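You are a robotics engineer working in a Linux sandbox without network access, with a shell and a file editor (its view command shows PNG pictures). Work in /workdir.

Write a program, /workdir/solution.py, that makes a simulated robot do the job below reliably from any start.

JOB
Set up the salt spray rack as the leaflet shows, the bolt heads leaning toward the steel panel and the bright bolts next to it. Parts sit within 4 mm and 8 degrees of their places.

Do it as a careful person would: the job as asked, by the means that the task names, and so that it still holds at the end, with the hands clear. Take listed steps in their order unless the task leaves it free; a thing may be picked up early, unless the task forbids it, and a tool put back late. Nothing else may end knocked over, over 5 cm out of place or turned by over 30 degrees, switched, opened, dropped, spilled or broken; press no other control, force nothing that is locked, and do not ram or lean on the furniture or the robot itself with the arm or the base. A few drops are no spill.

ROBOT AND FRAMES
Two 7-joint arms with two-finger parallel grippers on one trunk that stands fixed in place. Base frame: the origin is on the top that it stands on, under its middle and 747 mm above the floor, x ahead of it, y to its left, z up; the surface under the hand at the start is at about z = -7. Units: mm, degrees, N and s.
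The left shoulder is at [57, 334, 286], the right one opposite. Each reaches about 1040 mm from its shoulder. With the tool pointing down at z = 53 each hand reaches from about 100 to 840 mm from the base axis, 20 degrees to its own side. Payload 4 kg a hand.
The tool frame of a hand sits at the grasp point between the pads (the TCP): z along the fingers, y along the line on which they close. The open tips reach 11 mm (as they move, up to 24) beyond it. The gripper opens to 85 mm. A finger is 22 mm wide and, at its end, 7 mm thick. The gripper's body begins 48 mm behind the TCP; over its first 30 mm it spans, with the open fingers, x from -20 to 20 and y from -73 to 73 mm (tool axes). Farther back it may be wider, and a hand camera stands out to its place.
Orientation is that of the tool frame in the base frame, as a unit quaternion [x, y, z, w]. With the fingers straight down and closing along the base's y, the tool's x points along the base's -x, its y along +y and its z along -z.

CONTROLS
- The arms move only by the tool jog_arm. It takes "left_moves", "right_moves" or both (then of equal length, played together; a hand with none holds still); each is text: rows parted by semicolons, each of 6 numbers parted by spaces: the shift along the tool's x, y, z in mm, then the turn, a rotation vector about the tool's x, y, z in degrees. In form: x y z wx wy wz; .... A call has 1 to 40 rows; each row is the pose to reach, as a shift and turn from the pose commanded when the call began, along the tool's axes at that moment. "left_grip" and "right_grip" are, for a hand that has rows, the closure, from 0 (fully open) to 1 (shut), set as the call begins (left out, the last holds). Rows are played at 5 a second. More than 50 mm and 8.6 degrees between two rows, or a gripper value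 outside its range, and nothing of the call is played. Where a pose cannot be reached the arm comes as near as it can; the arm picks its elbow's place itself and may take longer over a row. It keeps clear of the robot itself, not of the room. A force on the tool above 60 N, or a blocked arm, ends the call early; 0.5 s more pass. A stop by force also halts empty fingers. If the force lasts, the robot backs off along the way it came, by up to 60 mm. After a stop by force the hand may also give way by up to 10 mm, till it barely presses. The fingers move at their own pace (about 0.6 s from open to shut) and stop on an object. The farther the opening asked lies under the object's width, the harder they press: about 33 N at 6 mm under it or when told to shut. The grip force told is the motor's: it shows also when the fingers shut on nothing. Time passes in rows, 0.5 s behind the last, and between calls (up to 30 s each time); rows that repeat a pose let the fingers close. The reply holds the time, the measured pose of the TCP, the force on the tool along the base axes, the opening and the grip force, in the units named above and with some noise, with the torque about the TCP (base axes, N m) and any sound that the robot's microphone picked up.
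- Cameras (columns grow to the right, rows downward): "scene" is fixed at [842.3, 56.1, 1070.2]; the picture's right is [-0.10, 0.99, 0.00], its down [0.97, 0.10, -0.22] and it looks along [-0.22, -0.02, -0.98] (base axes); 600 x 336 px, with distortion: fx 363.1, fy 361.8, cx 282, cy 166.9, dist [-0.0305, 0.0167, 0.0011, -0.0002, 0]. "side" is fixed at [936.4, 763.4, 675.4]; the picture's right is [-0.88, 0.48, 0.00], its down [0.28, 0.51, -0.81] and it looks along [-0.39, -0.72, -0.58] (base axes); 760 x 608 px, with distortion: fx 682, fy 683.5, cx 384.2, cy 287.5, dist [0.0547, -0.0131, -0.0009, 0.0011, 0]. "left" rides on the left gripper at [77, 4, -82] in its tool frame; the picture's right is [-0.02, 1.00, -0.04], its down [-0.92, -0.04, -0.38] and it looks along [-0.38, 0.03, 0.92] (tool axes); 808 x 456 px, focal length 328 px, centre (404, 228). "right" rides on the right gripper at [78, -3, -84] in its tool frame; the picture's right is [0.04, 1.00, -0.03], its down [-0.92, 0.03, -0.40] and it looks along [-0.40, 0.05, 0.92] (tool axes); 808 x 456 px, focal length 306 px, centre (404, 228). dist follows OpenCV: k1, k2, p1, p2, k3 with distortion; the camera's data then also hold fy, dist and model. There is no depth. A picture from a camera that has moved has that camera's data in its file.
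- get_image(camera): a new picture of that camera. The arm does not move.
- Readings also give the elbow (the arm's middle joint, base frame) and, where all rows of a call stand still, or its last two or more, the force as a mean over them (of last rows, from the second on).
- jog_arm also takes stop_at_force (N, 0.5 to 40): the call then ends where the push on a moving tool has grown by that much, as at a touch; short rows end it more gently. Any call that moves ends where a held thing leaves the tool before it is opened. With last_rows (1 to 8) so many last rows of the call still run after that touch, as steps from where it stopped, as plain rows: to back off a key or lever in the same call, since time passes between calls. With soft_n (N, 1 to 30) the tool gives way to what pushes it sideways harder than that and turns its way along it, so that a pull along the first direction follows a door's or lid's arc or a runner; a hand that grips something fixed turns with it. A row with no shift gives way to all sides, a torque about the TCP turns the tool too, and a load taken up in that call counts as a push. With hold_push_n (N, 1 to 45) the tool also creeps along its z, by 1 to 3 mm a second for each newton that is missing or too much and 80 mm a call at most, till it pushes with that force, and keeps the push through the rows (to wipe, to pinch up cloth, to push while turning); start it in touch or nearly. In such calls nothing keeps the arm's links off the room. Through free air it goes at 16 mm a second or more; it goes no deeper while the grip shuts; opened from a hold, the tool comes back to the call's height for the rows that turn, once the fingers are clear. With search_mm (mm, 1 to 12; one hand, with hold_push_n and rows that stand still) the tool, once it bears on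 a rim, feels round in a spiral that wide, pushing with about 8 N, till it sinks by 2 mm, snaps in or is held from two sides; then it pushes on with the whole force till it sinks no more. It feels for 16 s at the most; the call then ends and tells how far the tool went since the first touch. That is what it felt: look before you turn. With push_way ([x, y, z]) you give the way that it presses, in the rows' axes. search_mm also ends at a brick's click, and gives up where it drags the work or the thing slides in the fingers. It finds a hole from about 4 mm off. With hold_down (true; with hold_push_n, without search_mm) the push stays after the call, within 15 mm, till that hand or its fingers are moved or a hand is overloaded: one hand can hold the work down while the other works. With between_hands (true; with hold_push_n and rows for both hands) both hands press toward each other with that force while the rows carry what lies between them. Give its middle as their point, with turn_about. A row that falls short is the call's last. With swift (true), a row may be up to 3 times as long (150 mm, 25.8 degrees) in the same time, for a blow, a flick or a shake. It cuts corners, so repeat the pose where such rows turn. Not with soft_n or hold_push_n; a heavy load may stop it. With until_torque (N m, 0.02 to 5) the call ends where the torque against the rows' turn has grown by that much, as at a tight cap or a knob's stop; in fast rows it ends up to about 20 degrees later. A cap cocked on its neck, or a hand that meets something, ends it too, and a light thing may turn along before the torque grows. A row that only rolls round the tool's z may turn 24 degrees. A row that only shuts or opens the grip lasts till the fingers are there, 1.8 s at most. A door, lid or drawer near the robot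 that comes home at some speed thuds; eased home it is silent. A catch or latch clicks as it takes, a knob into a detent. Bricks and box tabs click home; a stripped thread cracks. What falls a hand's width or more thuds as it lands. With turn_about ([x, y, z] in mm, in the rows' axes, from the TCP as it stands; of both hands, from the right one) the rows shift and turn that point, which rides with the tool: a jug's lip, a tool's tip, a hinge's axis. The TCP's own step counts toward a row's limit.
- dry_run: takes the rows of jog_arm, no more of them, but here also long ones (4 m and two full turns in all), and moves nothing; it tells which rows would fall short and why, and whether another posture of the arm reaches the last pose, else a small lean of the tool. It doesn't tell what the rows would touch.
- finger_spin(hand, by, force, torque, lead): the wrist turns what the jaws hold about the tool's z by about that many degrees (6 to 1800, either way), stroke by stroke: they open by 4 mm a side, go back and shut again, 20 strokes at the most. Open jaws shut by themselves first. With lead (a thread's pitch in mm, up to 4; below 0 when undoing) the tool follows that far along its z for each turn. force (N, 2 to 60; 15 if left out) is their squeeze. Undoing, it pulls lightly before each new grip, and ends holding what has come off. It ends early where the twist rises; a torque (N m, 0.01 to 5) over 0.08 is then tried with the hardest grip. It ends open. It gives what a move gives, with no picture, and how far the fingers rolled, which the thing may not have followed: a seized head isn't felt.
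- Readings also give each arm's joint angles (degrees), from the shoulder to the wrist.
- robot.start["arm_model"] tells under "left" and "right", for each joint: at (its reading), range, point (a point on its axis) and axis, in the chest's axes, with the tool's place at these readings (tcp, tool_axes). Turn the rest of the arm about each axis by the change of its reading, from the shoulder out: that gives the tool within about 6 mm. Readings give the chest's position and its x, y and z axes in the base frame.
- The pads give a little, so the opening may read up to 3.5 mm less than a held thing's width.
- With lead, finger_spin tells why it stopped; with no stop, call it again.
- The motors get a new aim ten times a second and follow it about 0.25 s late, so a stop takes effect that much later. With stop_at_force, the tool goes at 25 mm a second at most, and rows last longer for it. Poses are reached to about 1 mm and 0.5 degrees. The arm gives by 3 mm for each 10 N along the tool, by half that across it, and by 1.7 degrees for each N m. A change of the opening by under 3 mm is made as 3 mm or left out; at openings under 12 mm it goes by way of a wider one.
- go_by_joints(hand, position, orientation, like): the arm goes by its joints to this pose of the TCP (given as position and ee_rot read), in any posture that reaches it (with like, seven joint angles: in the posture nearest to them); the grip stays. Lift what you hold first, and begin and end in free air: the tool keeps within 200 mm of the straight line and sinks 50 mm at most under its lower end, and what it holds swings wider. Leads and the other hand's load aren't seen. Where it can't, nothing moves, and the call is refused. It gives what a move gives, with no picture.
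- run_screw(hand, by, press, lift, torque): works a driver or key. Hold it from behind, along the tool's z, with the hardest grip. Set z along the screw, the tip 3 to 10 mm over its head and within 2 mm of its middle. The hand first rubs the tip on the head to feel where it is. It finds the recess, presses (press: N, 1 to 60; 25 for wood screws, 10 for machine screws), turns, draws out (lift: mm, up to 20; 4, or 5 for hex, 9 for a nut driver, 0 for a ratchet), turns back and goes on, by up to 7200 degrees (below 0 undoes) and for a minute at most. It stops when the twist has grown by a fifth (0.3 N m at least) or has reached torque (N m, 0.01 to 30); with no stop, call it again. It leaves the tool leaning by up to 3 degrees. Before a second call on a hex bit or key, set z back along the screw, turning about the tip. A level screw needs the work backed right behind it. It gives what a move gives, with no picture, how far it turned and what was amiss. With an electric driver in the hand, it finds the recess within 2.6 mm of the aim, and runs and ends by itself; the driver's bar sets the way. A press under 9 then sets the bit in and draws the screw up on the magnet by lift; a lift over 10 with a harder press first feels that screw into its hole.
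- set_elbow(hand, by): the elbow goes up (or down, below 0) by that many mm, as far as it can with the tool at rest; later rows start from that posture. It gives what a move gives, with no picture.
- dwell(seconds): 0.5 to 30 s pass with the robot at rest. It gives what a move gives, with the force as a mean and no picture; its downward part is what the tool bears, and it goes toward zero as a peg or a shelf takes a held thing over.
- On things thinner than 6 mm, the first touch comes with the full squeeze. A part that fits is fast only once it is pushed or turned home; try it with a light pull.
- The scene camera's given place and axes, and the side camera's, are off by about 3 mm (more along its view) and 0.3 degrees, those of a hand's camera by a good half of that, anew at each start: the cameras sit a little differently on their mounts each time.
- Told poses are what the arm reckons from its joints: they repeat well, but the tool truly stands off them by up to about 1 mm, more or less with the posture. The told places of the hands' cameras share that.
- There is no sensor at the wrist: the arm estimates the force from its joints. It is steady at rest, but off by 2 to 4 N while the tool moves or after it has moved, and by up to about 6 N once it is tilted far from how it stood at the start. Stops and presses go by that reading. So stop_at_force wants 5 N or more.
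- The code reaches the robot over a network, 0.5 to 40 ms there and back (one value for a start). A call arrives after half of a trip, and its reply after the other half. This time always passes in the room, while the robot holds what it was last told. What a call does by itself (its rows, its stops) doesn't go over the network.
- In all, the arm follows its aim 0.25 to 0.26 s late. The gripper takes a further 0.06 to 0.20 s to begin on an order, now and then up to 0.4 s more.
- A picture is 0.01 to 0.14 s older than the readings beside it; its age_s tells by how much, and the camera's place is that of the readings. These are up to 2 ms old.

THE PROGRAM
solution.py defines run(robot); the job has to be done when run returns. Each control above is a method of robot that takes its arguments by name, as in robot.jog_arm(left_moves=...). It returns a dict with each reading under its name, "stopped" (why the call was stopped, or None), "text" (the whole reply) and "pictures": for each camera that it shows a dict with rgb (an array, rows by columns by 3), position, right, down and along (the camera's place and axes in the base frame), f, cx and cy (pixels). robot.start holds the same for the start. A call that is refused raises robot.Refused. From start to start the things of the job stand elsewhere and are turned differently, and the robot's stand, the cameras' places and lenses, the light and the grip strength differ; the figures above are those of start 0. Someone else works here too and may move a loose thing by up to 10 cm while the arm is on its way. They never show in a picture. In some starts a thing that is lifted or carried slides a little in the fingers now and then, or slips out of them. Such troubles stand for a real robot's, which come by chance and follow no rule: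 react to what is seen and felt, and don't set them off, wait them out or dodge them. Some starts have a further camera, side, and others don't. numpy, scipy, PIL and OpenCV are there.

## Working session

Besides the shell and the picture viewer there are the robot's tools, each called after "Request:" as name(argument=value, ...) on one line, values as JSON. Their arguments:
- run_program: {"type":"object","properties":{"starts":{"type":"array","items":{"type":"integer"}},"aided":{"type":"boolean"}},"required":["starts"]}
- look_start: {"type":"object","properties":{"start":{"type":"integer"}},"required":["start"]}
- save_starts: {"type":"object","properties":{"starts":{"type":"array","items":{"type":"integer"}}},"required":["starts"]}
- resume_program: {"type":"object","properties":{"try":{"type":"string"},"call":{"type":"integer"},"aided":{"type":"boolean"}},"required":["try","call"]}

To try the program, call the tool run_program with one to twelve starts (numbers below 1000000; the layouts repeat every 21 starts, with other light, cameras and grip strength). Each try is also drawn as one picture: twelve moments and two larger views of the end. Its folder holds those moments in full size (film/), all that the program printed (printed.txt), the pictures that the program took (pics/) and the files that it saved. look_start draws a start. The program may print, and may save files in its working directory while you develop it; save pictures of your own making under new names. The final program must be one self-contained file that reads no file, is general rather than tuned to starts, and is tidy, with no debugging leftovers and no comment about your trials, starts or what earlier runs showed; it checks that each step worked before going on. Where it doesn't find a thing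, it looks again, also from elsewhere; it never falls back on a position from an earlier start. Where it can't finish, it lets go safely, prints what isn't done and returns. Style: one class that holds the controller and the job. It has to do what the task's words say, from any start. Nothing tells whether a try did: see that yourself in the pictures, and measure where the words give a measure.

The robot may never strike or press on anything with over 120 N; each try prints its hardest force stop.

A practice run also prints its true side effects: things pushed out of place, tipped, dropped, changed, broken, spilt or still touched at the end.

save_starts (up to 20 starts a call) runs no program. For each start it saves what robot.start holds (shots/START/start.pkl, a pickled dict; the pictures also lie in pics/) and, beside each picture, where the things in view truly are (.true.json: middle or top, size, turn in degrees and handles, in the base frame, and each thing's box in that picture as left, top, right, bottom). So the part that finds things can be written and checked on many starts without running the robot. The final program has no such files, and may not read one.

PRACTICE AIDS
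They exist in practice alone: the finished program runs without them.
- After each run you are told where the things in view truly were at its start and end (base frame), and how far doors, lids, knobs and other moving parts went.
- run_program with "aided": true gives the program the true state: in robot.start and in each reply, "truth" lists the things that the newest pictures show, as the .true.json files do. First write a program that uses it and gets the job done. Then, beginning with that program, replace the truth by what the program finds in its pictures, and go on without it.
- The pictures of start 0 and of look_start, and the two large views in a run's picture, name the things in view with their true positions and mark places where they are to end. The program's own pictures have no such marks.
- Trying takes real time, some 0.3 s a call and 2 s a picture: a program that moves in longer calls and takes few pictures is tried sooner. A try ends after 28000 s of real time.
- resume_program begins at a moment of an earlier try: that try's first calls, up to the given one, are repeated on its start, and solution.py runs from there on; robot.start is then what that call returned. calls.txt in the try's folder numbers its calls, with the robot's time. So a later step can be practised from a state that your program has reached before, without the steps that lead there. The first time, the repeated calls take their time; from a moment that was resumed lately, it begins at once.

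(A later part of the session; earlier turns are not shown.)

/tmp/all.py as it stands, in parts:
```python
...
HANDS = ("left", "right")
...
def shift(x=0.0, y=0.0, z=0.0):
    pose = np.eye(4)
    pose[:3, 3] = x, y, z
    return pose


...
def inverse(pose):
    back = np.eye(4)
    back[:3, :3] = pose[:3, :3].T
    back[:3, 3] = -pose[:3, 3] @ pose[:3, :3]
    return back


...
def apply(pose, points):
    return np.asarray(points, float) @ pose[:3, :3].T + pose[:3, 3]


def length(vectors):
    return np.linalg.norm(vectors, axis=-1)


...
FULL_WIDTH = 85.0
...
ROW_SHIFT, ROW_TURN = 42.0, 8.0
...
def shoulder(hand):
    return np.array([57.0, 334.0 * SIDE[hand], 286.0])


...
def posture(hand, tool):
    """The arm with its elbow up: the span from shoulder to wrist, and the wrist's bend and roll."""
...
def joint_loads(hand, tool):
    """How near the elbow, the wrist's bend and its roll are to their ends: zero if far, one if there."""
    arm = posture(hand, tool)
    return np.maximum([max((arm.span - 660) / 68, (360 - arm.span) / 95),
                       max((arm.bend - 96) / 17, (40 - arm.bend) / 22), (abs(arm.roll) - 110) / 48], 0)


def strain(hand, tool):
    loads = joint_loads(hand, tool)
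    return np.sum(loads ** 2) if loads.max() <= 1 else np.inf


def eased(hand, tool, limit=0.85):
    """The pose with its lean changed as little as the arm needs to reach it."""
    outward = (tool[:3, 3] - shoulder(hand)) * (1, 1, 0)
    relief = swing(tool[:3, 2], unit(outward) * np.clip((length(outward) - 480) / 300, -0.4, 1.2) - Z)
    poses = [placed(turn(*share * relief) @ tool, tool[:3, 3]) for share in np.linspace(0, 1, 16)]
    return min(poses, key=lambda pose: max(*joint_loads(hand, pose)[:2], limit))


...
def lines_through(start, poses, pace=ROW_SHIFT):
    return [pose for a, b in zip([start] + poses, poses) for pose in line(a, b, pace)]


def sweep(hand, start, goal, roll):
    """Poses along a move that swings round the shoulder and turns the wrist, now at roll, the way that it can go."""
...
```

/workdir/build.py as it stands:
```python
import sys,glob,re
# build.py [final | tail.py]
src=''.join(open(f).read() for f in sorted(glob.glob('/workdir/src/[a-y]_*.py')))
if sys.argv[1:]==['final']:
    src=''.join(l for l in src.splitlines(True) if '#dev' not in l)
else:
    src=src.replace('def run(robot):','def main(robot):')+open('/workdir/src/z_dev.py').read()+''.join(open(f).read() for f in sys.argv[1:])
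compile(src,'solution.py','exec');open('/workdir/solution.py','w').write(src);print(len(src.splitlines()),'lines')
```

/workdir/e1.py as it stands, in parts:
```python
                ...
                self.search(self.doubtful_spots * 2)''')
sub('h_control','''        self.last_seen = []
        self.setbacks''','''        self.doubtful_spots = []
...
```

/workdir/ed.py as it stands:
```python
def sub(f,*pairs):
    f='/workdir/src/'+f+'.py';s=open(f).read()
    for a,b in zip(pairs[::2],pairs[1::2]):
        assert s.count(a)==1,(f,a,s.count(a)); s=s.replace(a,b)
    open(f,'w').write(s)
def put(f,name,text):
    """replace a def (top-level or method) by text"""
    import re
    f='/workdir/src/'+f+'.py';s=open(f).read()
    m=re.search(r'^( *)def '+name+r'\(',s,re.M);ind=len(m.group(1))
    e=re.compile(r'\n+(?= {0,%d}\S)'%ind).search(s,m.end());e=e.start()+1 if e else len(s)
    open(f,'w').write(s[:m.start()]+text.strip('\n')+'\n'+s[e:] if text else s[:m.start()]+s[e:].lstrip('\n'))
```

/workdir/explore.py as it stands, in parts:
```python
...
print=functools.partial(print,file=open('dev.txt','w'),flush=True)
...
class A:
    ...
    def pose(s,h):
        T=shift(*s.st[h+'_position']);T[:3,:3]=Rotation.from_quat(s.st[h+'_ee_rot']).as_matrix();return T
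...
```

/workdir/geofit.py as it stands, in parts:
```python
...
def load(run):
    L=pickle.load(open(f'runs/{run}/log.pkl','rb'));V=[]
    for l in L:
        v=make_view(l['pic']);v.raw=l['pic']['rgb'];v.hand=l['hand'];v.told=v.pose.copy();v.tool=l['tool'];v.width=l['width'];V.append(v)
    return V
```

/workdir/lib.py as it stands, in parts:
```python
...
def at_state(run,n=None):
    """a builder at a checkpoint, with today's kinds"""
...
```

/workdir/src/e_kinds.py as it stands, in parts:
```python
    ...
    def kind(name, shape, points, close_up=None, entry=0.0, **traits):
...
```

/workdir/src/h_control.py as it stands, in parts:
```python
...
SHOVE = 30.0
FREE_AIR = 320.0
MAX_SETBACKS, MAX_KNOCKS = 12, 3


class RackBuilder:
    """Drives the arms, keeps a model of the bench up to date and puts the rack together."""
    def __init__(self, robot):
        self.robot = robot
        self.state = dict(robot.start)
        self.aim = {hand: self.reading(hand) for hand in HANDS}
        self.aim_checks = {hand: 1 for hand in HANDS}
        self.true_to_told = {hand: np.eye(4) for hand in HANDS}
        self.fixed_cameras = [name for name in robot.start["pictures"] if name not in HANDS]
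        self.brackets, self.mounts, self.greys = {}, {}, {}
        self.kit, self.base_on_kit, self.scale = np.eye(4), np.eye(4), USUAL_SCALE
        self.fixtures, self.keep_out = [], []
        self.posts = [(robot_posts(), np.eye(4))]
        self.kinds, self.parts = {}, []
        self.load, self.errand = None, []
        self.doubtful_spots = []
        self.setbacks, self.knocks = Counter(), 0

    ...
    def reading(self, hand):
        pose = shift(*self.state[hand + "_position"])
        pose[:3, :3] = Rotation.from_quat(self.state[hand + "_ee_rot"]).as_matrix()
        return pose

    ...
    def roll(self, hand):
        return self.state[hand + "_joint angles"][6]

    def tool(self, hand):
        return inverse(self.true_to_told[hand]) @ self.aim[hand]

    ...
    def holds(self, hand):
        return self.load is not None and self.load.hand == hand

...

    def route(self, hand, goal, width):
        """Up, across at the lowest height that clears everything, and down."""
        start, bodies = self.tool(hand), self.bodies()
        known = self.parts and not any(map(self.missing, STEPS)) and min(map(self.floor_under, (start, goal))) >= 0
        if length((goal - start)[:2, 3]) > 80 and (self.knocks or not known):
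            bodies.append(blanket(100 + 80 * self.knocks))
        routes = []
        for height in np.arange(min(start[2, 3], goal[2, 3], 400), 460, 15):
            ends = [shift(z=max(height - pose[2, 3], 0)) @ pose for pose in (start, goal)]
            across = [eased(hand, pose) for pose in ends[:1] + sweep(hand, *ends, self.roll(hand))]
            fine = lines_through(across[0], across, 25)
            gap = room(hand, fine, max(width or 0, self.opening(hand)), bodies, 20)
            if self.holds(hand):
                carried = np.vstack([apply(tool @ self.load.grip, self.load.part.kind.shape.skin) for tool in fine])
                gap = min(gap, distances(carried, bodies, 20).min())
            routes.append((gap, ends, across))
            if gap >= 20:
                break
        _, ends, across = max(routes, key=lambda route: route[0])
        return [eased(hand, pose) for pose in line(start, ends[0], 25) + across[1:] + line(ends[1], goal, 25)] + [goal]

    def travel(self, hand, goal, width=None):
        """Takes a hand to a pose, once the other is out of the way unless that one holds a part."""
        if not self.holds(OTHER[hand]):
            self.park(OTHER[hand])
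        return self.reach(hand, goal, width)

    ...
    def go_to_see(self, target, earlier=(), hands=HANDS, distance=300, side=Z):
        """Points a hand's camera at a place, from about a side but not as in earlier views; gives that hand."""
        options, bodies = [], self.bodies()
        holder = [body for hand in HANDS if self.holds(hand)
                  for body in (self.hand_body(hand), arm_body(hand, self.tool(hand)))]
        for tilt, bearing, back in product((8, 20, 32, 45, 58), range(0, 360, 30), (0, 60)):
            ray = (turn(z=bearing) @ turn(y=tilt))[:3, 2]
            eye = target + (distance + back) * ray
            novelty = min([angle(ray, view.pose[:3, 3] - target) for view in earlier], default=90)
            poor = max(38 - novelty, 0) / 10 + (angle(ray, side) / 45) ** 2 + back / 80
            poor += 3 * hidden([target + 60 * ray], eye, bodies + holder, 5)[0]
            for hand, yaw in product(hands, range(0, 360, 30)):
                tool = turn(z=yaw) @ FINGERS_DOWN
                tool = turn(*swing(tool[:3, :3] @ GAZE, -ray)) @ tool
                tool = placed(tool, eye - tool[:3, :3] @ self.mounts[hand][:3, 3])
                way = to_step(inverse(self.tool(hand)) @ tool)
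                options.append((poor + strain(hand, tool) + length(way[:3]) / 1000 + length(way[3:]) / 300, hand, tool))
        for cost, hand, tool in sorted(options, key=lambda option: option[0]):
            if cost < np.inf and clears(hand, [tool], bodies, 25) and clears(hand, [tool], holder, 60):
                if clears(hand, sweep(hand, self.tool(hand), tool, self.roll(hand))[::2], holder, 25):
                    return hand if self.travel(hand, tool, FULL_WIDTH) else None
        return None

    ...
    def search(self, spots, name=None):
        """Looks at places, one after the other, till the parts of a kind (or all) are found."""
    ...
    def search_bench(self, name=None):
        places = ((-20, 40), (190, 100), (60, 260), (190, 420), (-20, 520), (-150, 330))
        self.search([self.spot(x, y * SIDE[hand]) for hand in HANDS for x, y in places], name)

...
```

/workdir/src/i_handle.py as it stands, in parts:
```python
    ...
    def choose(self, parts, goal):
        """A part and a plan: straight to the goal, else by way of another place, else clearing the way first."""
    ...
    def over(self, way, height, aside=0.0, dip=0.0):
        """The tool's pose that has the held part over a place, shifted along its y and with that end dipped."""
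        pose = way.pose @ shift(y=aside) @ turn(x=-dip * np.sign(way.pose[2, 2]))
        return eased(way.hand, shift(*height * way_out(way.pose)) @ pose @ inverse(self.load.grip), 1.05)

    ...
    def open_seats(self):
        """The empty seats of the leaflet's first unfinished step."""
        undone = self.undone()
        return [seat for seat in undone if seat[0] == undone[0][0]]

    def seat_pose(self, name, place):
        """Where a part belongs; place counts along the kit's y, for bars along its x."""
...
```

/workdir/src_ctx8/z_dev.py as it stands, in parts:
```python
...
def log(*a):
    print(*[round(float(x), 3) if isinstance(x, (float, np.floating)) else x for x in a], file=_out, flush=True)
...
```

View /workdir/v/a.png

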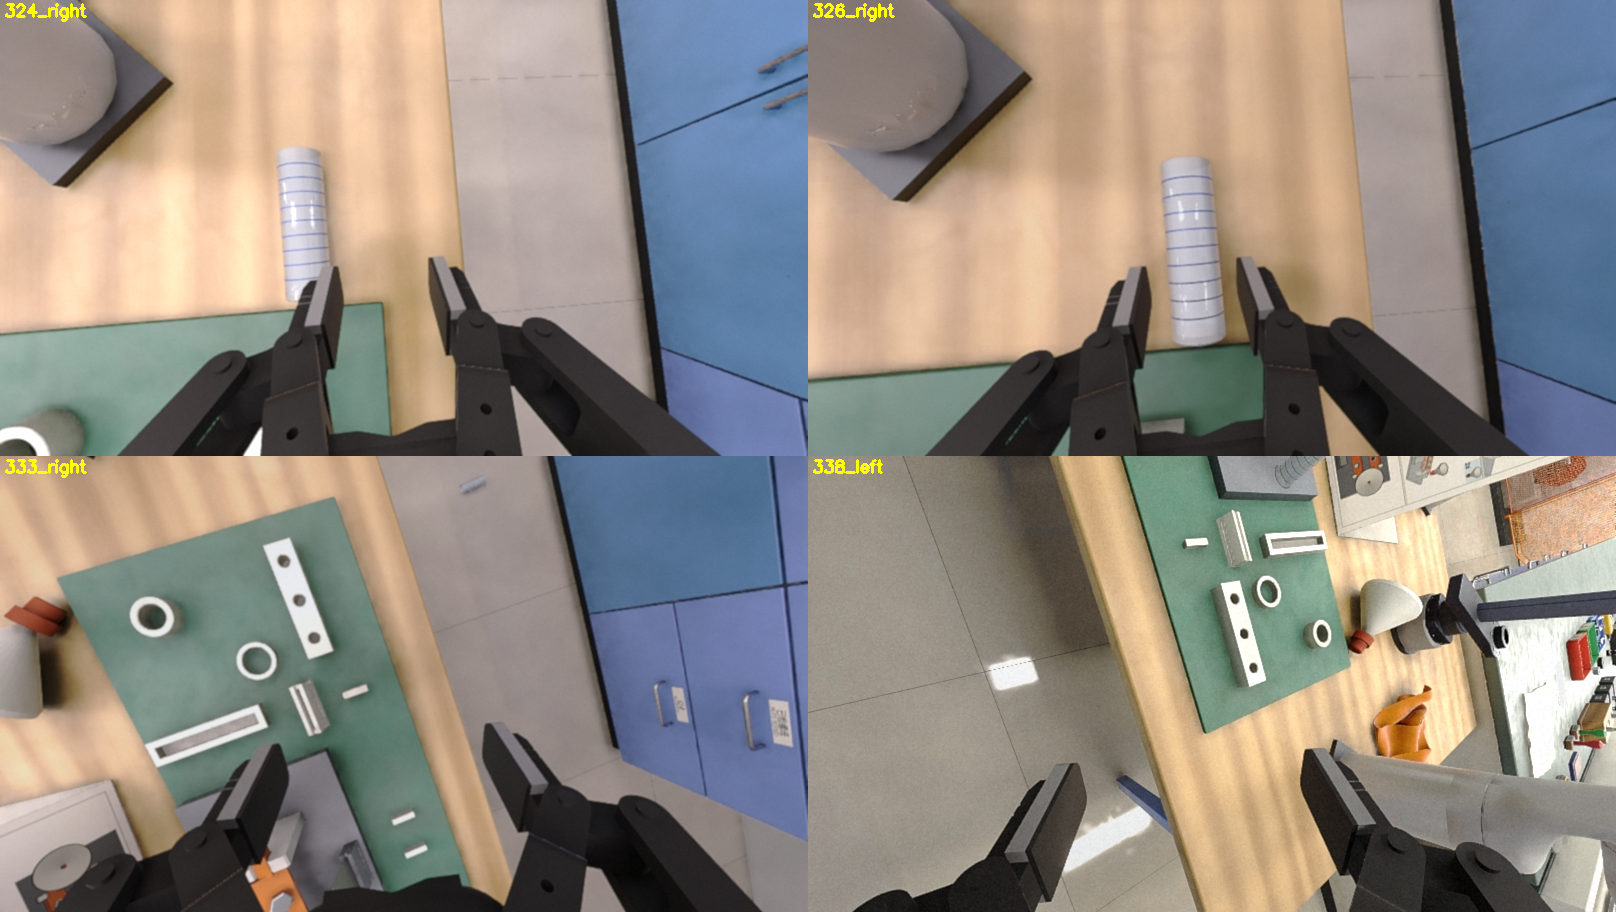

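```bash
cd /workdir && cat > t64.py <<'E'
from lib import *
import re
A=[];ev=[];big=[]
for d in sorted(glob.glob('runs/0*')):
    if int(d[5:8])<13 or not os.path.exists(d+'/views.pkl'): continue
    T=pickle.load(open(d+'/tape.pkl','rb'));V=pickle.load(open(d+'/views.pkl','rb'))
    if len(V)<12: continue
    kit,s=V[11]['kit'],V[11]['scale'];st=dict(T[0][2]);txt=open(d+'/dev.txt').read()
    heads=[(int(m.group(2)),m.group(1)) for m in re.finditer(r'^== ([a-z ]+) -?\d (\d+)',txt,re.M)]
    for n,(name,k,o) in enumerate(T[1:],1):
        if not o: continue
        for h in HANDS:
            if name=='jog_arm' and h+'_moves' in k and st.get(h+'_grip_force',0)>8 and st[h+'_grip_width']>0.8:
                P=shift(*st[h+'_position']);P[:3,:3]=Rotation.from_quat(st[h+'_ee_rot']).as_matrix()
                R=np.array([[float(x) for x in r.split()] for r in k[h+'_moves'].split(';')])
                q=apply(inverse(kit)@P,np.vstack([np.zeros(3),R[:,:3]]))/s
                what=([x for m,x in heads if m<n] or ['?'])[-1]
                mv=length(np.diff(q,axis=0))>8;A+=list(q[1:][mv])
                b=q[:,0].max()-max(q[0,0],q[-1,0])
                if b>15 and q[:,0].max()>170: big.append((d[5:],what,int(q[0,0]),int(q[:,0].max()),int(q[-1,0])))
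                if o['stopped'] and re.search('left the|slip|leav',o['stopped']):
                    ev.append((d[5:],n,what,re.search(r'row \d+',o['stopped']).group(0),len(R),(apply(inverse(kit),np.array(o[h+'_position']))/s).round(), re.findall(r'cand '+what+r' (\[.*?\]).*True',txt.split('#%d '%n)[1])[:1]))
        st.update(o)
A=np.array(A);print(len(A),np.histogram(A[:,0],[-300,-80,0,50,100,150,180,200,220,250,400])[0]/len(A))
print(len(big),big[-14:])
for e in ev: print(*e)
E
python3 t64.py
```

```text
14509 [0.02 0.18 0.18 0.23 0.23 0.09 0.03 0.01 0.02 0.  ]
11 [('018_start55', 'tube', 169, 234, 167), ('018_start62', 'black bolt', 171, 199, 41), ('020_start41', 'black bolt', 181, 212, 15), ('022_start104', 'black bolt', 170, 198, 42), ('022_start95', 'bright bolt', 129, 189, 147), ('022_start95', 'bright bolt', 131, 189, 147), ('022_start95', 'bright bolt', 131, 189, 147), ('022_start95', 'bright bolt', 131, 191, 147), ('022_start95', 'bright bolt', 133, 191, 146), ('022_start95', 'bright bolt', 133, 190, 146), ('031_start223', 'tube', 168, 230, 162)]
015_start28 233 bright bolt row 13 17 [170.  91.  78.] ['[170.  44.   8.]']
015_start32 186 black bolt row 5 20 [ 144. -314.  199.] ['[  77. -350.    7.]']
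016_start51 121 black bolt row 9 9 [145. 320. 106.] ['[136. 296.  27.]']
016_start51 179 black bolt row 9 20 [131. 477. 322.] ['[133. 418.  -1.]']
016_start51 367 funnel row 4 12 [ -79. -400.  219.] ['[  36. -388.   24.]']
017_start11 165 black bolt row 9 9 [145. 278. 104.] ['[137. 262.  27.]']
017_start14 412 funnel row 10 20 [-19. 360. 224.] ['[ 34. 394.  26.]']
018_start54 72 bar row 9 9 [167. 116.  66.] ['[153. 106.  16.]']
018_start54 93 bar row 6 12 [137.  88. 145.] ['[132. 105.  15.]']
018_start62 50 plate row 13 13 [ -0. -85. 132.] ['[  1. -83.  54.]']
018_start65 130 black bolt row 5 16 [ 167. -336.  195.] ['[ 161. -321.   26.]']
018_start65 187 bright bolt row 9 9 [ 120. -287.  102.] ['[ 114. -266.   25.]']
018_start66 227 bright bolt row 5 20 [ 123. -362.  193.] ['[ 100. -316.    7.]']
019_start54 50 bar row 9 9 [222. 299.  58.] ['[217. 276.   3.]']
019_start54 276 funnel row 14 20 [-60. 247. 238.] ['[ 20. 241.  31.]']
020_start41 172 black bolt row 9 9 [ 142. -316.  100.] ['[ 143. -315.   29.]']
021_start75 266 tube row 11 20 [128. 291. 233.] ['[105. 342.  48.]']
021_start82 32 plate row 9 9 [ -3. 215. 120.] ['[ -5. 207.  45.]']
027_start87 717 bar row 3 6 [-11.  -7. 128.] ['[-12.  -6.  84.]']
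```

```bash
cd /workdir && cat > x_sb.py <<'E'

def go_on(b):
    b.state.update(b.robot.dwell(seconds=0.5))
    for h in HANDS: b.aim[h] = b.reading(h); b.aim_checks[h] = 1
    b.parts = [p for p in b.parts if p.seat or p.kind.name != 'tube']
    b.search_bench('tube')
_jog = RackBuilder.jog
def _limited(self, hand, goals, **k):
    if self.robot.count > LIMIT: raise RuntimeError('enough')
    ok = _jog(self, hand, goals, **k)
    if not ok: log('TEXT', self.state['text'][:500], self.state[hand + '_joint angles'], self.state[hand + '_position'], goals[-1][:3, 3])
    return ok
RackBuilder.jog = _limited
LIMIT = 12
E
python3 resume.py 031_start223 290 x_sb.py
```

```text
2063 lines
```

Request:
resume_program(try="030_start223", call=311, aided=true)

```text
start 223: the program ran to its end; ended at 635 s after 13 calls; force stops 0; side effects: spray cup1 on the floor; picture: runs/032_start223/film.png
truly, at the start (base frame, mm): notched side plate middle [605.0, -217.0, 44.0], turned 135.0 degrees; sloping specimen bar middle [656.0, -15.0, 12.0], turned -58.0 degrees; bright specimen bolt middle [783.0, -236.0, 24.0], turned -19.0 degrees; bright specimen bolt middle [329.0, 223.0, 24.0], turned 158.0 degrees; bright specimen bolt middle [373.0, 277.0, 24.0], turned -87.0 degrees; fog measuring tube middle [700.0, -204.0, 47.0], turned 145.0 degrees; fog funnel middle [654.0, -387.0, 42.0], turned 112.0 degrees; notched side plate middle [316.0, 74.0, 44.0], turned 135.0 degrees; sloping specimen bar middle [489.0, 113.0, 16.0], turned 134.0 degrees; black specimen bolt middle [778.0, -187.0, 27.0], turned -7.0 degrees; black specimen bolt middle [790.0, -135.0, 24.0], turned 75.0 degrees; black specimen bolt middle [397.0, 283.0, 24.0], turned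 134.0 degrees; fog measuring tube middle [256.0, 370.0, 6.0], turned 46.0 degrees; fog funnel middle [132.0, 90.0, 20.0], turned -5.0 degrees; steel reference panel middle [391.0, 135.0, 41.0], turned 135.0 degrees; salt spray rack leaflet middle [292.0, -244.0, 124.0], turned 128.0 degrees
truly, at the end (base frame, mm): notched side plate middle [522.0, -125.0, 45.0], turned 135.0 degrees; sloping specimen bar middle [484.0, -48.0, 79.0], turned 135.0 degrees; bright specimen bolt middle [514.0, -83.0, 68.0], turned 10.0 degrees; bright specimen bolt middle [449.0, -18.0, 68.0], turned 135.0 degrees; bright specimen bolt middle [482.0, -50.0, 68.0], turned 13.0 degrees; fog measuring tube middle [378.0, 18.0, 51.0], turned 144.0 degrees; fog funnel middle [654.0, -387.0, 42.0], turned 112.0 degrees; notched side plate middle [406.0, -11.0, 45.0], turned 135.0 degrees; sloping specimen bar middle [444.0, -88.0, 79.0], turned 135.0 degrees; black specimen bolt middle [474.0, -123.0, 68.0], turned 12.0 degrees; black specimen bolt middle [442.0, -91.0, 68.0], turned 136.0 degrees; black specimen bolt middle [410.0, -58.0, 68.0], turned -170.0 degrees; fog measuring tube middle [417.0, 1030.0, -734.0], turned 141.0 degrees; fog funnel middle [132.0, 90.0, 20.0], turned -5.0 degrees; steel reference panel middle [516.0, -15.0, 59.0], turned 135.0 degrees; salt spray kit board middle [511.0, -21.0, 7.0], turned 135.0 degrees
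~~~~~~~^^^^^^^^^^^^^^^^^^^^^^^^^^^^^^^^^^^^^^^^^^^^
  File "solution.py", line 1103, in play
    return all(self.jog(hand, path[first:first + 20], **options) for first in range(0, len(path), 20))
  File "solution.py", line 1103, in <genexpr>
    return all(self.jog(hand, path[first:first + 20], **options) for first in range(0, len(path), 20))
               ~~~~~~~~^^^^^^^^^^^^^^^^^^^^^^^^^^^^^^^^^^^^^^^^^
  File "solution.py", line 2058, in _limited
    if self.robot.count > LIMIT: raise RuntimeError('enough')
                                 ^^^^^^^^^^^^^^^^^^^^^^^^^^^^
RuntimeError: enough
```

```bash
cd /workdir && sed 's/  */ /g' runs/032_start223/dev.txt | grep -v "File\|~~\|return" | cut -c1-560 | head -12
```

```text
 #2 l n13 d [230.1 166.3 216.7] miss [-0.7 0.8 -0.5 0.2 0.2 -0.1] F [-0.8, -0.7, -0.9] w 85.3 j6 46/50 j7 52/60 sw 9 sp 446 
 kit? [-0.09 -1.94 0.23 -0.02 0.03 -0. ] 0.879 0.858
 KIT MOVED [-0.09 -1.94 0.23 -0.02 0.03 -0. ]
 look l 3 [-0. -0. -0.2] [631] [715.]
 #4 l n14 d [ 28.8 132.1 43.7] miss [-0.2 0.4 -0.5 -0.1 0.3 0.1] F [1.4, 0.8, 3.2] w 85.3 j6 54/53 j7 0/3 sw 4 sp 464 
 look l 5 [-0.2 0.5 -0.8] [906] [1002.]
 cand tube [ -1. 198. 8.] tilt 100 0.578 232.0 0 0.311 False
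 cand tube [ -1. 198. 9.] tilt 101 0.575 247.0 24 0.318 False
 cand tube [ -1. 198. 8.] tilt 100 0.573 234.0 24 0.309 False
 missing {'tube': 1}
 #8 l n10 d [-236.1 -133.6 79.5] miss [ 0.3 -0.4 -0.6 -0.2 0.1 0.2] F [0.4, 0.1, 0.6] w 85.3 j6 53/53 j7 76/79 sw 4 sp 489 
 look l 9 [-0.9 0.5 -0.6] [704] [782.]
```

```bash
cd /workdir && cat > e2.py <<'E'
from ed import *
sub('h_control','''    def route(self, hand, goal, width):''','''    def inboard(self, hand, path):
        """A carrying path drawn in from the table's front edge, over which a part that slips would be gone."""
        ahead, steps = np.array([(inverse(self.kit) @ pose)[0, 3] for pose in path]), 20 * np.arange(len(path))
        excess = ahead - np.maximum(np.maximum(ahead[0] - steps, ahead[-1] - steps[::-1]), CARRYING_LANE)
        spare = [max(length(pose[:2, 3] - shoulder(hand)[:2]) - 350, 0) for pose in path]
        return [shift(*-pull * self.kit[:3, 0]) @ pose for pull, pose in zip(np.clip(excess, 0, spare), path)]

    def route(self, hand, goal, width):''',
'''            across = [eased(hand, pose) for pose in ends[:1] + sweep(hand, *ends, self.roll(hand))]
''','''            across = ends[:1] + sweep(hand, *ends, self.roll(hand))
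            across = [eased(hand, pose) for pose in (self.inboard(hand, across) if self.holds(hand) else across)]
''',
'FREE_AIR = 320.0\n','FREE_AIR = 320.0\nCARRYING_LANE = 125.0\n',
'''        self.doubtful_spots = []
        self.setbacks''','''        self.doubtful_spots, self.dead_ends = [], {hand: [] for hand in HANDS}
        self.setbacks''',
'''                options.append((poor + strain(hand, tool) + length(way[:3]) / 1000 + length(way[3:]) / 300, hand, tool))
''','''                cost = poor + strain(hand, tool) + length(way[:3]) / 1000 + length(way[3:]) / 300
                cost += 3 * sum(length(tool[:3, 3] - spot) < 120 for spot in self.dead_ends[hand])
                options.append((cost, hand, tool))
''',
'''                    return hand if self.travel(hand, tool, FULL_WIDTH) else None
''','''                    if self.travel(hand, tool, FULL_WIDTH):
                        return hand
                    self.dead_ends[hand].append(tool[:3, 3])
                    break
''')
E
python3 e2.py; cat > t65.py <<'E'
from lib import *
for run,n in (('031_start223',290),('031_start223',312),('031_start223',102),('031_start223',161),('031_start223',255),('031_start223',80)):
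    b=at_state(run,n);b.doubtful_spots=[];name,place=b.open_seats()[0]
    part,plan=b.choose([p for p in b.parts if p.kind.name==name and not p.seat],b.seat_pose(name,place));h=plan.take.hand
    b.load=Record(hand=h,part=part,grip=inverse(plan.take.grasp.tool),width=28);b.state[h+'_grip_width']=plan.take.grasp.width
    b.aim[h]=shift(z=28)@plan.take.pose@plan.take.grasp.tool;b.true_to_told[h]=np.eye(4);b.state[h+'_joint angles']=[0]*6+[posture(h,b.aim[h]).roll]
    for f in (lambda h,p:p,None):
        if f: b.inboard=f
        else: del b.inboard
        R=b.route(h,b.over(plan.put,45),None);Q=np.array([(inverse(b.kit)@p)[:3,3] for p in R]).round().astype(int)
        print(name,h,len(lines_through(b.aim[h],R,ROW_SHIFT+4)),'zmax',Q[:,2].max(),'load',round(max(joint_loads(h,p).max() for p in R),2),'x',*Q[:,0])
E
python3 t65.py
```

```text
  STOPOVER tube [ 129. -158.   14.   42.  101.  101.] False
tube right 25 zmax 157 load 0.36 x 162 162 162 162 162 177 191 201 210 216 220 221 221 218 213 205 196 184 171 155 155 155 155 155 155
tube right 25 zmax 157 load 0.36 x 162 162 162 162 162 142 125 125 125 125 125 125 125 125 125 125 125 125 135 155 155 155 155 155 155
tube left 32 zmax 217 load 0.68 x 197 197 197 197 197 197 197 187 178 168 159 149 140 130 121 111 101 92 82 73 63 53 44 34 24 15 5 -5 -5 -5 -5 -5
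tube left 32 zmax 217 load 0.68 x 197 197 197 197 197 197 197 177 157 137 125 125 125 125 121 111 101 92 82 73 63 53 44 34 24 15 5 -5 -5 -5 -5 -5
black bolt left 18 zmax 185 load 0.12 x 200 200 200 200 193 183 172 158 141 123 102 79 54 27 -3 -3 -3 -3
black bolt left 18 zmax 185 load 0.12 x 200 200 200 200 182 160 140 125 125 123 102 79 54 27 -3 -3 -3 -3
bright bolt right 15 zmax 185 load 0.11 x 110 110 110 110 110 107 103 97 89 79 68 55 55 55 55
bright bolt right 15 zmax 185 load 0.11 x 110 110 110 110 110 107 103 97 89 79 68 55 55 55 55
tube right 22 zmax 227 load 0.61 x 72 72 72 72 72 78 82 83 82 79 74 66 57 46 33 18 2 2 2 2 2 2
tube right 22 zmax 227 load 0.61 x 72 72 72 72 72 78 82 83 82 79 74 66 57 46 33 18 2 2 2 2 2 2
bar right 31 zmax 142 load 0.0 x 171 171 171 171 166 161 156 151 145 140 135 129 124 118 113 108 102 97 91 86 80 75 69 63 58 52 46 41 35 35 35
bar right 31 zmax 142 load 0.0 x 171 171 171 171 151 131 125 125 125 125 125 125 124 118 113 108 102 97 91 86 80 75 69 63 58 52 46 41 35 35 35
```

```bash
cd /workdir && grep -c "inboard\|dead_ends\|CARRYING_LANE" src/h_control.py && ls runs | tail -3 && python3 build.py final && awk 'length>120' solution.py | wc -l && python3 -c "import solution" && grep -n "pickle\|truth\|checkpoint\|#dev\|logmove" solution.py | wc -l
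```

```text
7
030_start223
031_start223
032_start223
1977 lines
0
0
```

Request:
run_program(starts=[244,225,228,229,230,221])

```text
start 244: the program ran to its end; ended at 747 s after 404 calls; force stops 0; side effects: none; picture: runs/033_start244/film.png
truly, at the start (base frame, mm): notched side plate middle [605.0, -217.0, 44.0], turned 135.0 degrees; sloping specimen bar middle [656.0, -15.0, 12.0], turned -58.0 degrees; bright specimen bolt middle [783.0, -236.0, 24.0], turned -19.0 degrees; bright specimen bolt middle [329.0, 223.0, 24.0], turned 158.0 degrees; bright specimen bolt middle [373.0, 277.0, 24.0], turned -87.0 degrees; fog measuring tube middle [700.0, -204.0, 47.0], turned 145.0 degrees; fog funnel middle [654.0, -387.0, 42.0], turned 112.0 degrees; notched side plate middle [316.0, 74.0, 44.0], turned 135.0 degrees; sloping specimen bar middle [489.0, 113.0, 16.0], turned 134.0 degrees; black specimen bolt middle [778.0, -187.0, 27.0], turned -7.0 degrees; black specimen bolt middle [790.0, -135.0, 24.0], turned 75.0 degrees; black specimen bolt middle [397.0, 283.0, 24.0], turned 134.0 degrees; fog measuring tube middle [256.0, 370.0, 6.0], turned 46.0 degrees; fog funnel middle [132.0, 90.0, 20.0], turned -5.0 degrees; steel reference panel middle [391.0, 135.0, 41.0], turned 135.0 degrees; salt spray rack leaflet middle [292.0, -244.0, 124.0], turned 128.0 degrees
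truly, at the end (base frame, mm): notched side plate middle [522.0, -126.0, 45.0], turned 135.0 degrees; sloping specimen bar middle [484.0, -47.0, 79.0], turned 135.0 degrees; bright specimen bolt middle [514.0, -82.0, 68.0], turned 12.0 degrees; bright specimen bolt middle [450.0, -17.0, 68.0], turned -169.0 degrees; bright specimen bolt middle [482.0, -50.0, 68.0], turned -44.0 degrees; fog measuring tube middle [378.0, 18.0, 51.0], turned 145.0 degrees; fog funnel middle [550.0, -154.0, 134.0], turned 135.0 degrees; notched side plate middle [407.0, -10.0, 45.0], turned 135.0 degrees; sloping specimen bar middle [443.0, -88.0, 79.0], turned 135.0 degrees; black specimen bolt middle [441.0, -90.0, 68.0], turned 14.0 degrees; black specimen bolt middle [474.0, -122.0, 68.0], turned 135.0 degrees; black specimen bolt middle [409.0, -57.0, 68.0], turned -168.0 degrees; fog measuring tube middle [550.0, -154.0, 51.0], turned 74.0 degrees; fog funnel middle [378.0, 19.0, 134.0], turned -15.0 degrees; steel reference panel middle [516.0, -15.0, 59.0], turned 135.0 degrees; salt spray rack leaflet middle [292.0, -244.0, 124.0], turned 128.0 degrees

start 225: the program ran to its end; ended at 718 s after 389 calls; force stops 0; side effects: none; picture: runs/033_start225/film.png
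truly, at the start (base frame, mm): notched side plate middle [216.0, -117.0, 50.0], turned 49.0 degrees; sloping specimen bar middle [401.0, -231.0, 11.0], turned 46.0 degrees; bright specimen bolt middle [218.0, -294.0, 31.0], turned -178.0 degrees; bright specimen bolt middle [242.0, -271.0, 31.0], turned 49.0 degrees; bright specimen bolt middle [646.0, 170.0, 33.0], turned -16.0 degrees; fog measuring tube middle [194.0, -201.0, 53.0], turned -80.0 degrees; fog funnel middle [70.0, -155.0, 48.0], turned 70.0 degrees; notched side plate middle [476.0, 187.0, 50.0], turned 49.0 degrees; sloping specimen bar middle [536.0, 13.0, 22.0], turned -131.0 degrees; black specimen bolt middle [594.0, 149.0, 31.0], turned -7.0 degrees; black specimen bolt middle [286.0, -219.0, 31.0], turned 96.0 degrees; black specimen bolt middle [733.0, 215.0, 31.0], turned 133.0 degrees; fog measuring tube middle [613.0, 372.0, 45.0], turned -46.0 degrees; fog funnel middle [561.0, 279.0, 59.0], turned -62.0 degrees; steel reference panel middle [542.0, 119.0, 47.0], turned 49.0 degrees; salt spray rack leaflet middle [236.0, 256.0, 131.0], turned 54.0 degrees
truly, at the end (base frame, mm): notched side plate middle [298.0, -28.0, 51.0], turned 49.0 degrees; sloping specimen bar middle [370.0, 14.0, 83.0], turned 49.0 degrees; bright specimen bolt middle [338.0, -18.0, 73.0], turned -131.0 degrees; bright specimen bolt middle [368.0, 16.0, 73.0], turned -8.0 degrees; bright specimen bolt middle [397.0, 50.0, 73.0], turned 49.0 degrees; fog measuring tube middle [273.0, -57.0, 56.0], turned -81.0 degrees; fog funnel middle [273.0, -57.0, 137.0], turned 105.0 degrees; notched side plate middle [401.0, 92.0, 51.0], turned 49.0 degrees; sloping specimen bar middle [328.0, 51.0, 83.0], turned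 49.0 degrees; black specimen bolt middle [355.0, 86.0, 73.0], turned -8.0 degrees; black specimen bolt middle [326.0, 53.0, 73.0], turned 171.0 degrees; black specimen bolt middle [297.0, 19.0, 73.0], turned 106.0 degrees; fog measuring tube middle [426.0, 121.0, 56.0], turned -78.0 degrees; fog funnel middle [427.0, 122.0, 137.0], turned -96.0 degrees; steel reference panel middle [404.0, -16.0, 64.0], turned 49.0 degrees; orange cloth middle [594.0, 572.0, 16.0], its own corners [[470.0, 573.0, 19.0], [564.0, 611.0, 2.0], [685.0, 536.0, 0.0], [545.0, 560.0, 40.0]], 23% lying open

start 228: the program ran to its end; ended at 649 s after 368 calls; force stops 0; side effects: none; picture: runs/033_start228/film.png
truly, at the start (base frame, mm): notched side plate middle [416.0, -121.0, 52.0], turned 92.0 degrees; sloping specimen bar middle [645.0, -12.0, 11.0], turned -101.0 degrees; bright specimen bolt middle [550.0, -263.0, 32.0], turned 1.0 degrees; bright specimen bolt middle [592.0, 515.0, 32.0], turned 93.0 degrees; bright specimen bolt middle [603.0, -190.0, 32.0], turned -28.0 degrees; fog measuring tube middle [451.0, -176.0, 55.0], turned 60.0 degrees; fog funnel middle [362.0, -275.0, 58.0], turned -69.0 degrees; notched side plate middle [399.0, 305.0, 52.0], turned 92.0 degrees; sloping specimen bar middle [571.0, 213.0, 23.0], turned 92.0 degrees; black specimen bolt middle [570.0, 350.0, 32.0], turned -114.0 degrees; black specimen bolt middle [653.0, 410.0, 5.0], turned 86.0 degrees; black specimen bolt middle [568.0, -219.0, 35.0], turned -108.0 degrees; fog measuring tube middle [516.0, 498.0, 55.0], turned 93.0 degrees; fog funnel middle [332.0, 415.0, 58.0], turned -111.0 degrees; steel reference panel middle [499.0, 299.0, 49.0], turned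 92.0 degrees; spray rack base middle [431.0, 93.0, 26.0], turned 92.0 degrees
truly, at the end (base frame, mm): notched side plate middle [415.0, 8.0, 53.0], turned 92.0 degrees; sloping specimen bar middle [441.0, 93.0, 88.0], turned 92.0 degrees; bright specimen bolt middle [438.0, 93.0, 77.0], turned 37.0 degrees; bright specimen bolt middle [439.0, 45.0, 77.0], turned 92.0 degrees; bright specimen bolt middle [436.0, 140.0, 77.0], turned 36.0 degrees; fog measuring tube middle [417.0, -33.0, 59.0], turned -139.0 degrees; fog funnel middle [417.0, -33.0, 145.0], turned -70.0 degrees; notched side plate middle [408.0, 177.0, 53.0], turned 92.0 degrees; sloping specimen bar middle [381.0, 92.0, 88.0], turned 92.0 degrees; black specimen bolt middle [376.0, 139.0, 77.0], turned -31.0 degrees; black specimen bolt middle [380.0, 44.0, 77.0], turned 40.0 degrees; black specimen bolt middle [378.0, 92.0, 77.0], turned -29.0 degrees; fog measuring tube middle [407.0, 218.0, 59.0], turned 91.0 degrees; fog funnel middle [406.0, 219.0, 145.0], turned -179.0 degrees; steel reference panel middle [489.0, 96.0, 67.0], turned 92.0 degrees; orange cloth middle [228.0, 655.0, 15.0], its own corners [[137.0, 571.0, 18.0], [180.0, 664.0, 1.0], [319.0, 691.0, -1.0], [200.0, 613.0, 39.0]], 23% lying open

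start 229: the program ran to its end; ended at 575 s after 343 calls; force stops 0; side effects: none; picture: runs/033_start229/film.png
truly, at the start (base frame, mm): notched side plate middle [450.0, -106.0, 46.0], turned 97.0 degrees; sloping specimen bar middle [681.0, -58.0, 1.0], turned -86.0 degrees; bright specimen bolt middle [563.0, -244.0, 26.0], turned -31.0 degrees; bright specimen bolt middle [558.0, -197.0, 26.0], turned 110.0 degrees; bright specimen bolt middle [634.0, -128.0, 26.0], turned 33.0 degrees; fog measuring tube middle [537.0, -95.0, 49.0], turned -154.0 degrees; fog funnel middle [470.0, -234.0, 56.0], turned 30.0 degrees; notched side plate middle [402.0, 305.0, 46.0], turned 97.0 degrees; sloping specimen bar middle [576.0, 228.0, 17.0], turned -83.0 degrees; black specimen bolt middle [539.0, 382.0, 29.0], turned 112.0 degrees; black specimen bolt middle [615.0, 429.0, 19.0], turned -78.0 degrees; black specimen bolt middle [609.0, 505.0, 19.0], turned 62.0 degrees; fog measuring tube middle [456.0, 486.0, 49.0], turned 101.0 degrees; fog funnel middle [313.0, 474.0, 52.0], turned 29.0 degrees; steel reference panel middle [500.0, 307.0, 43.0], turned 97.0 degrees; spray rack base middle [449.0, 102.0, 21.0], turned 97.0 degrees
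truly, at the end (base frame, mm): notched side plate middle [441.0, 19.0, 47.0], turned 97.0 degrees; sloping specimen bar middle [459.0, 104.0, 81.0], turned 97.0 degrees; bright specimen bolt middle [462.0, 58.0, 70.0], turned -25.0 degrees; bright specimen bolt middle [456.0, 104.0, 70.0], turned 39.0 degrees; bright specimen bolt middle [451.0, 150.0, 70.0], turned 153.0 degrees; fog measuring tube middle [446.0, -21.0, 53.0], turned -153.0 degrees; fog funnel middle [446.0, -21.0, 137.0], turned 48.0 degrees; notched side plate middle [422.0, 181.0, 47.0], turned 97.0 degrees; sloping specimen bar middle [403.0, 98.0, 81.0], turned 96.0 degrees; black specimen bolt middle [394.0, 143.0, 70.0], turned -141.0 degrees; black specimen bolt middle [400.0, 97.0, 70.0], turned -25.0 degrees; black specimen bolt middle [405.0, 51.0, 70.0], turned 155.0 degrees; fog measuring tube middle [417.0, 222.0, 53.0], turned 103.0 degrees; fog funnel middle [417.0, 221.0, 137.0], turned -40.0 degrees; steel reference panel middle [506.0, 109.0, 61.0], turned 97.0 degrees; orange cloth middle [202.0, 647.0, 11.0], its own corners [[118.0, 556.0, 14.0], [154.0, 652.0, -3.0], [290.0, 689.0, -6.0], [178.0, 603.0, 35.0]], 23% lying open

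start 230: the program ran to its end; ended at 661 s after 379 calls; force stops 0; side effects: none; picture: runs/033_start230/film.png
truly, at the start (base frame, mm): notched side plate middle [573.0, -191.0, 49.0], turned 133.0 degrees; sloping specimen bar middle [661.0, 56.0, 8.0], turned -21.0 degrees; bright specimen bolt middle [780.0, -194.0, 31.0], turned -44.0 degrees; bright specimen bolt middle [719.0, -67.0, 28.0], turned 118.0 degrees; bright specimen bolt middle [318.0, 292.0, 31.0], turned 28.0 degrees; fog measuring tube middle [650.0, -149.0, 52.0], turned -48.0 degrees; fog funnel middle [637.0, -321.0, 55.0], turned -31.0 degrees; notched side plate middle [282.0, 116.0, 49.0], turned 133.0 degrees; sloping specimen bar middle [471.0, 160.0, 19.0], turned 133.0 degrees; black specimen bolt middle [404.0, 320.0, 21.0], turned 134.0 degrees; black specimen bolt middle [751.0, -164.0, 31.0], turned -100.0 degrees; black specimen bolt middle [273.0, 378.0, 28.0], turned 52.0 degrees; fog measuring tube middle [334.0, 348.0, 52.0], turned 90.0 degrees; fog funnel middle [99.0, 219.0, 28.0], turned 87.0 degrees; steel reference panel middle [361.0, 177.0, 46.0], turned 133.0 degrees; salt spray kit board middle [481.0, 13.0, 11.0], turned 133.0 degrees
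truly, at the end (base frame, mm): notched side plate middle [489.0, -95.0, 50.0], turned 133.0 degrees; sloping specimen bar middle [453.0, -15.0, 84.0], turned 134.0 degrees; bright specimen bolt middle [483.0, -51.0, 73.0], turned 12.0 degrees; bright specimen bolt middle [451.0, -17.0, 73.0], turned 131.0 degrees; bright specimen bolt middle [418.0, 17.0, 73.0], turned 11.0 degrees; fog measuring tube middle [517.0, -125.0, 56.0], turned -45.0 degrees; fog funnel middle [346.0, 56.0, 141.0], turned 11.0 degrees; notched side plate middle [374.0, 26.0, 50.0], turned 134.0 degrees; sloping specimen bar middle [410.0, -54.0, 84.0], turned 134.0 degrees; black specimen bolt middle [375.0, -22.0, 73.0], turned -167.0 degrees; black specimen bolt middle [408.0, -56.0, 73.0], turned -48.0 degrees; black specimen bolt middle [440.0, -91.0, 73.0], turned 133.0 degrees; fog measuring tube middle [346.0, 56.0, 56.0], turned 77.0 degrees; fog funnel middle [517.0, -125.0, 141.0], turned 13.0 degrees; steel reference panel middle [487.0, 19.0, 64.0], turned 133.0 degrees; salt spray rack leaflet middle [242.0, -206.0, 127.0], turned 128.0 degrees

start 221: the program ran to its end; ended at 739 s after 424 calls; force stops 0; side effects: none; picture: runs/033_start221/film.png
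truly, at the start (base frame, mm): notched side plate middle [461.0, -147.0, 48.0], turned 85.0 degrees; sloping specimen bar middle [673.0, -52.0, 11.0], turned -139.0 degrees; bright specimen bolt middle [671.0, 402.0, 29.0], turned 98.0 degrees; bright specimen bolt middle [700.0, 416.0, 29.0], turned -147.0 degrees; bright specimen bolt middle [596.0, -218.0, 31.0], turned 107.0 degrees; fog measuring tube middle [555.0, -181.0, 51.0], turned 148.0 degrees; fog funnel middle [384.0, -307.0, 54.0], turned 145.0 degrees; notched side plate middle [496.0, 256.0, 48.0], turned 85.0 degrees; sloping specimen bar middle [647.0, 148.0, 20.0], turned 85.0 degrees; black specimen bolt middle [641.0, 302.0, 31.0], turned 82.0 degrees; black specimen bolt middle [593.0, -258.0, 31.0], turned 170.0 degrees; black specimen bolt middle [561.0, -299.0, 29.0], turned 152.0 degrees; fog measuring tube middle [568.0, 434.0, 51.0], turned 149.0 degrees; fog funnel middle [473.0, 396.0, 54.0], turned 156.0 degrees; steel reference panel middle [590.0, 238.0, 45.0], turned 85.0 degrees; salt spray rack leaflet middle [226.0, 101.0, 129.0], turned 80.0 degrees
truly, at the end (base frame, mm): notched side plate middle [477.0, -26.0, 49.0], turned 85.0 degrees; sloping specimen bar middle [511.0, 51.0, 82.0], turned 85.0 degrees; bright specimen bolt middle [508.0, 52.0, 71.0], turned 84.0 degrees; bright specimen bolt middle [504.0, 7.0, 71.0], turned -95.0 degrees; bright specimen bolt middle [512.0, 97.0, 71.0], turned 30.0 degrees; fog measuring tube middle [473.0, -65.0, 55.0], turned -57.0 degrees; fog funnel middle [473.0, -65.0, 137.0], turned 141.0 degrees; notched side plate middle [491.0, 134.0, 49.0], turned 85.0 degrees; sloping specimen bar middle [456.0, 56.0, 82.0], turned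 85.0 degrees; black specimen bolt middle [457.0, 101.0, 71.0], turned 141.0 degrees; black specimen bolt middle [453.0, 56.0, 71.0], turned -95.0 degrees; black specimen bolt middle [449.0, 12.0, 71.0], turned -152.0 degrees; fog measuring tube middle [494.0, 173.0, 55.0], turned 130.0 degrees; fog funnel middle [494.0, 173.0, 137.0], turned 110.0 degrees; steel reference panel middle [556.0, 48.0, 62.0], turned 85.0 degrees; orange cloth middle [368.0, 636.0, 14.0], its own corners [[267.0, 564.0, 17.0], [321.0, 650.0, 0.0], [462.0, 659.0, -3.0], [334.0, 597.0, 38.0]], 23% lying open
```

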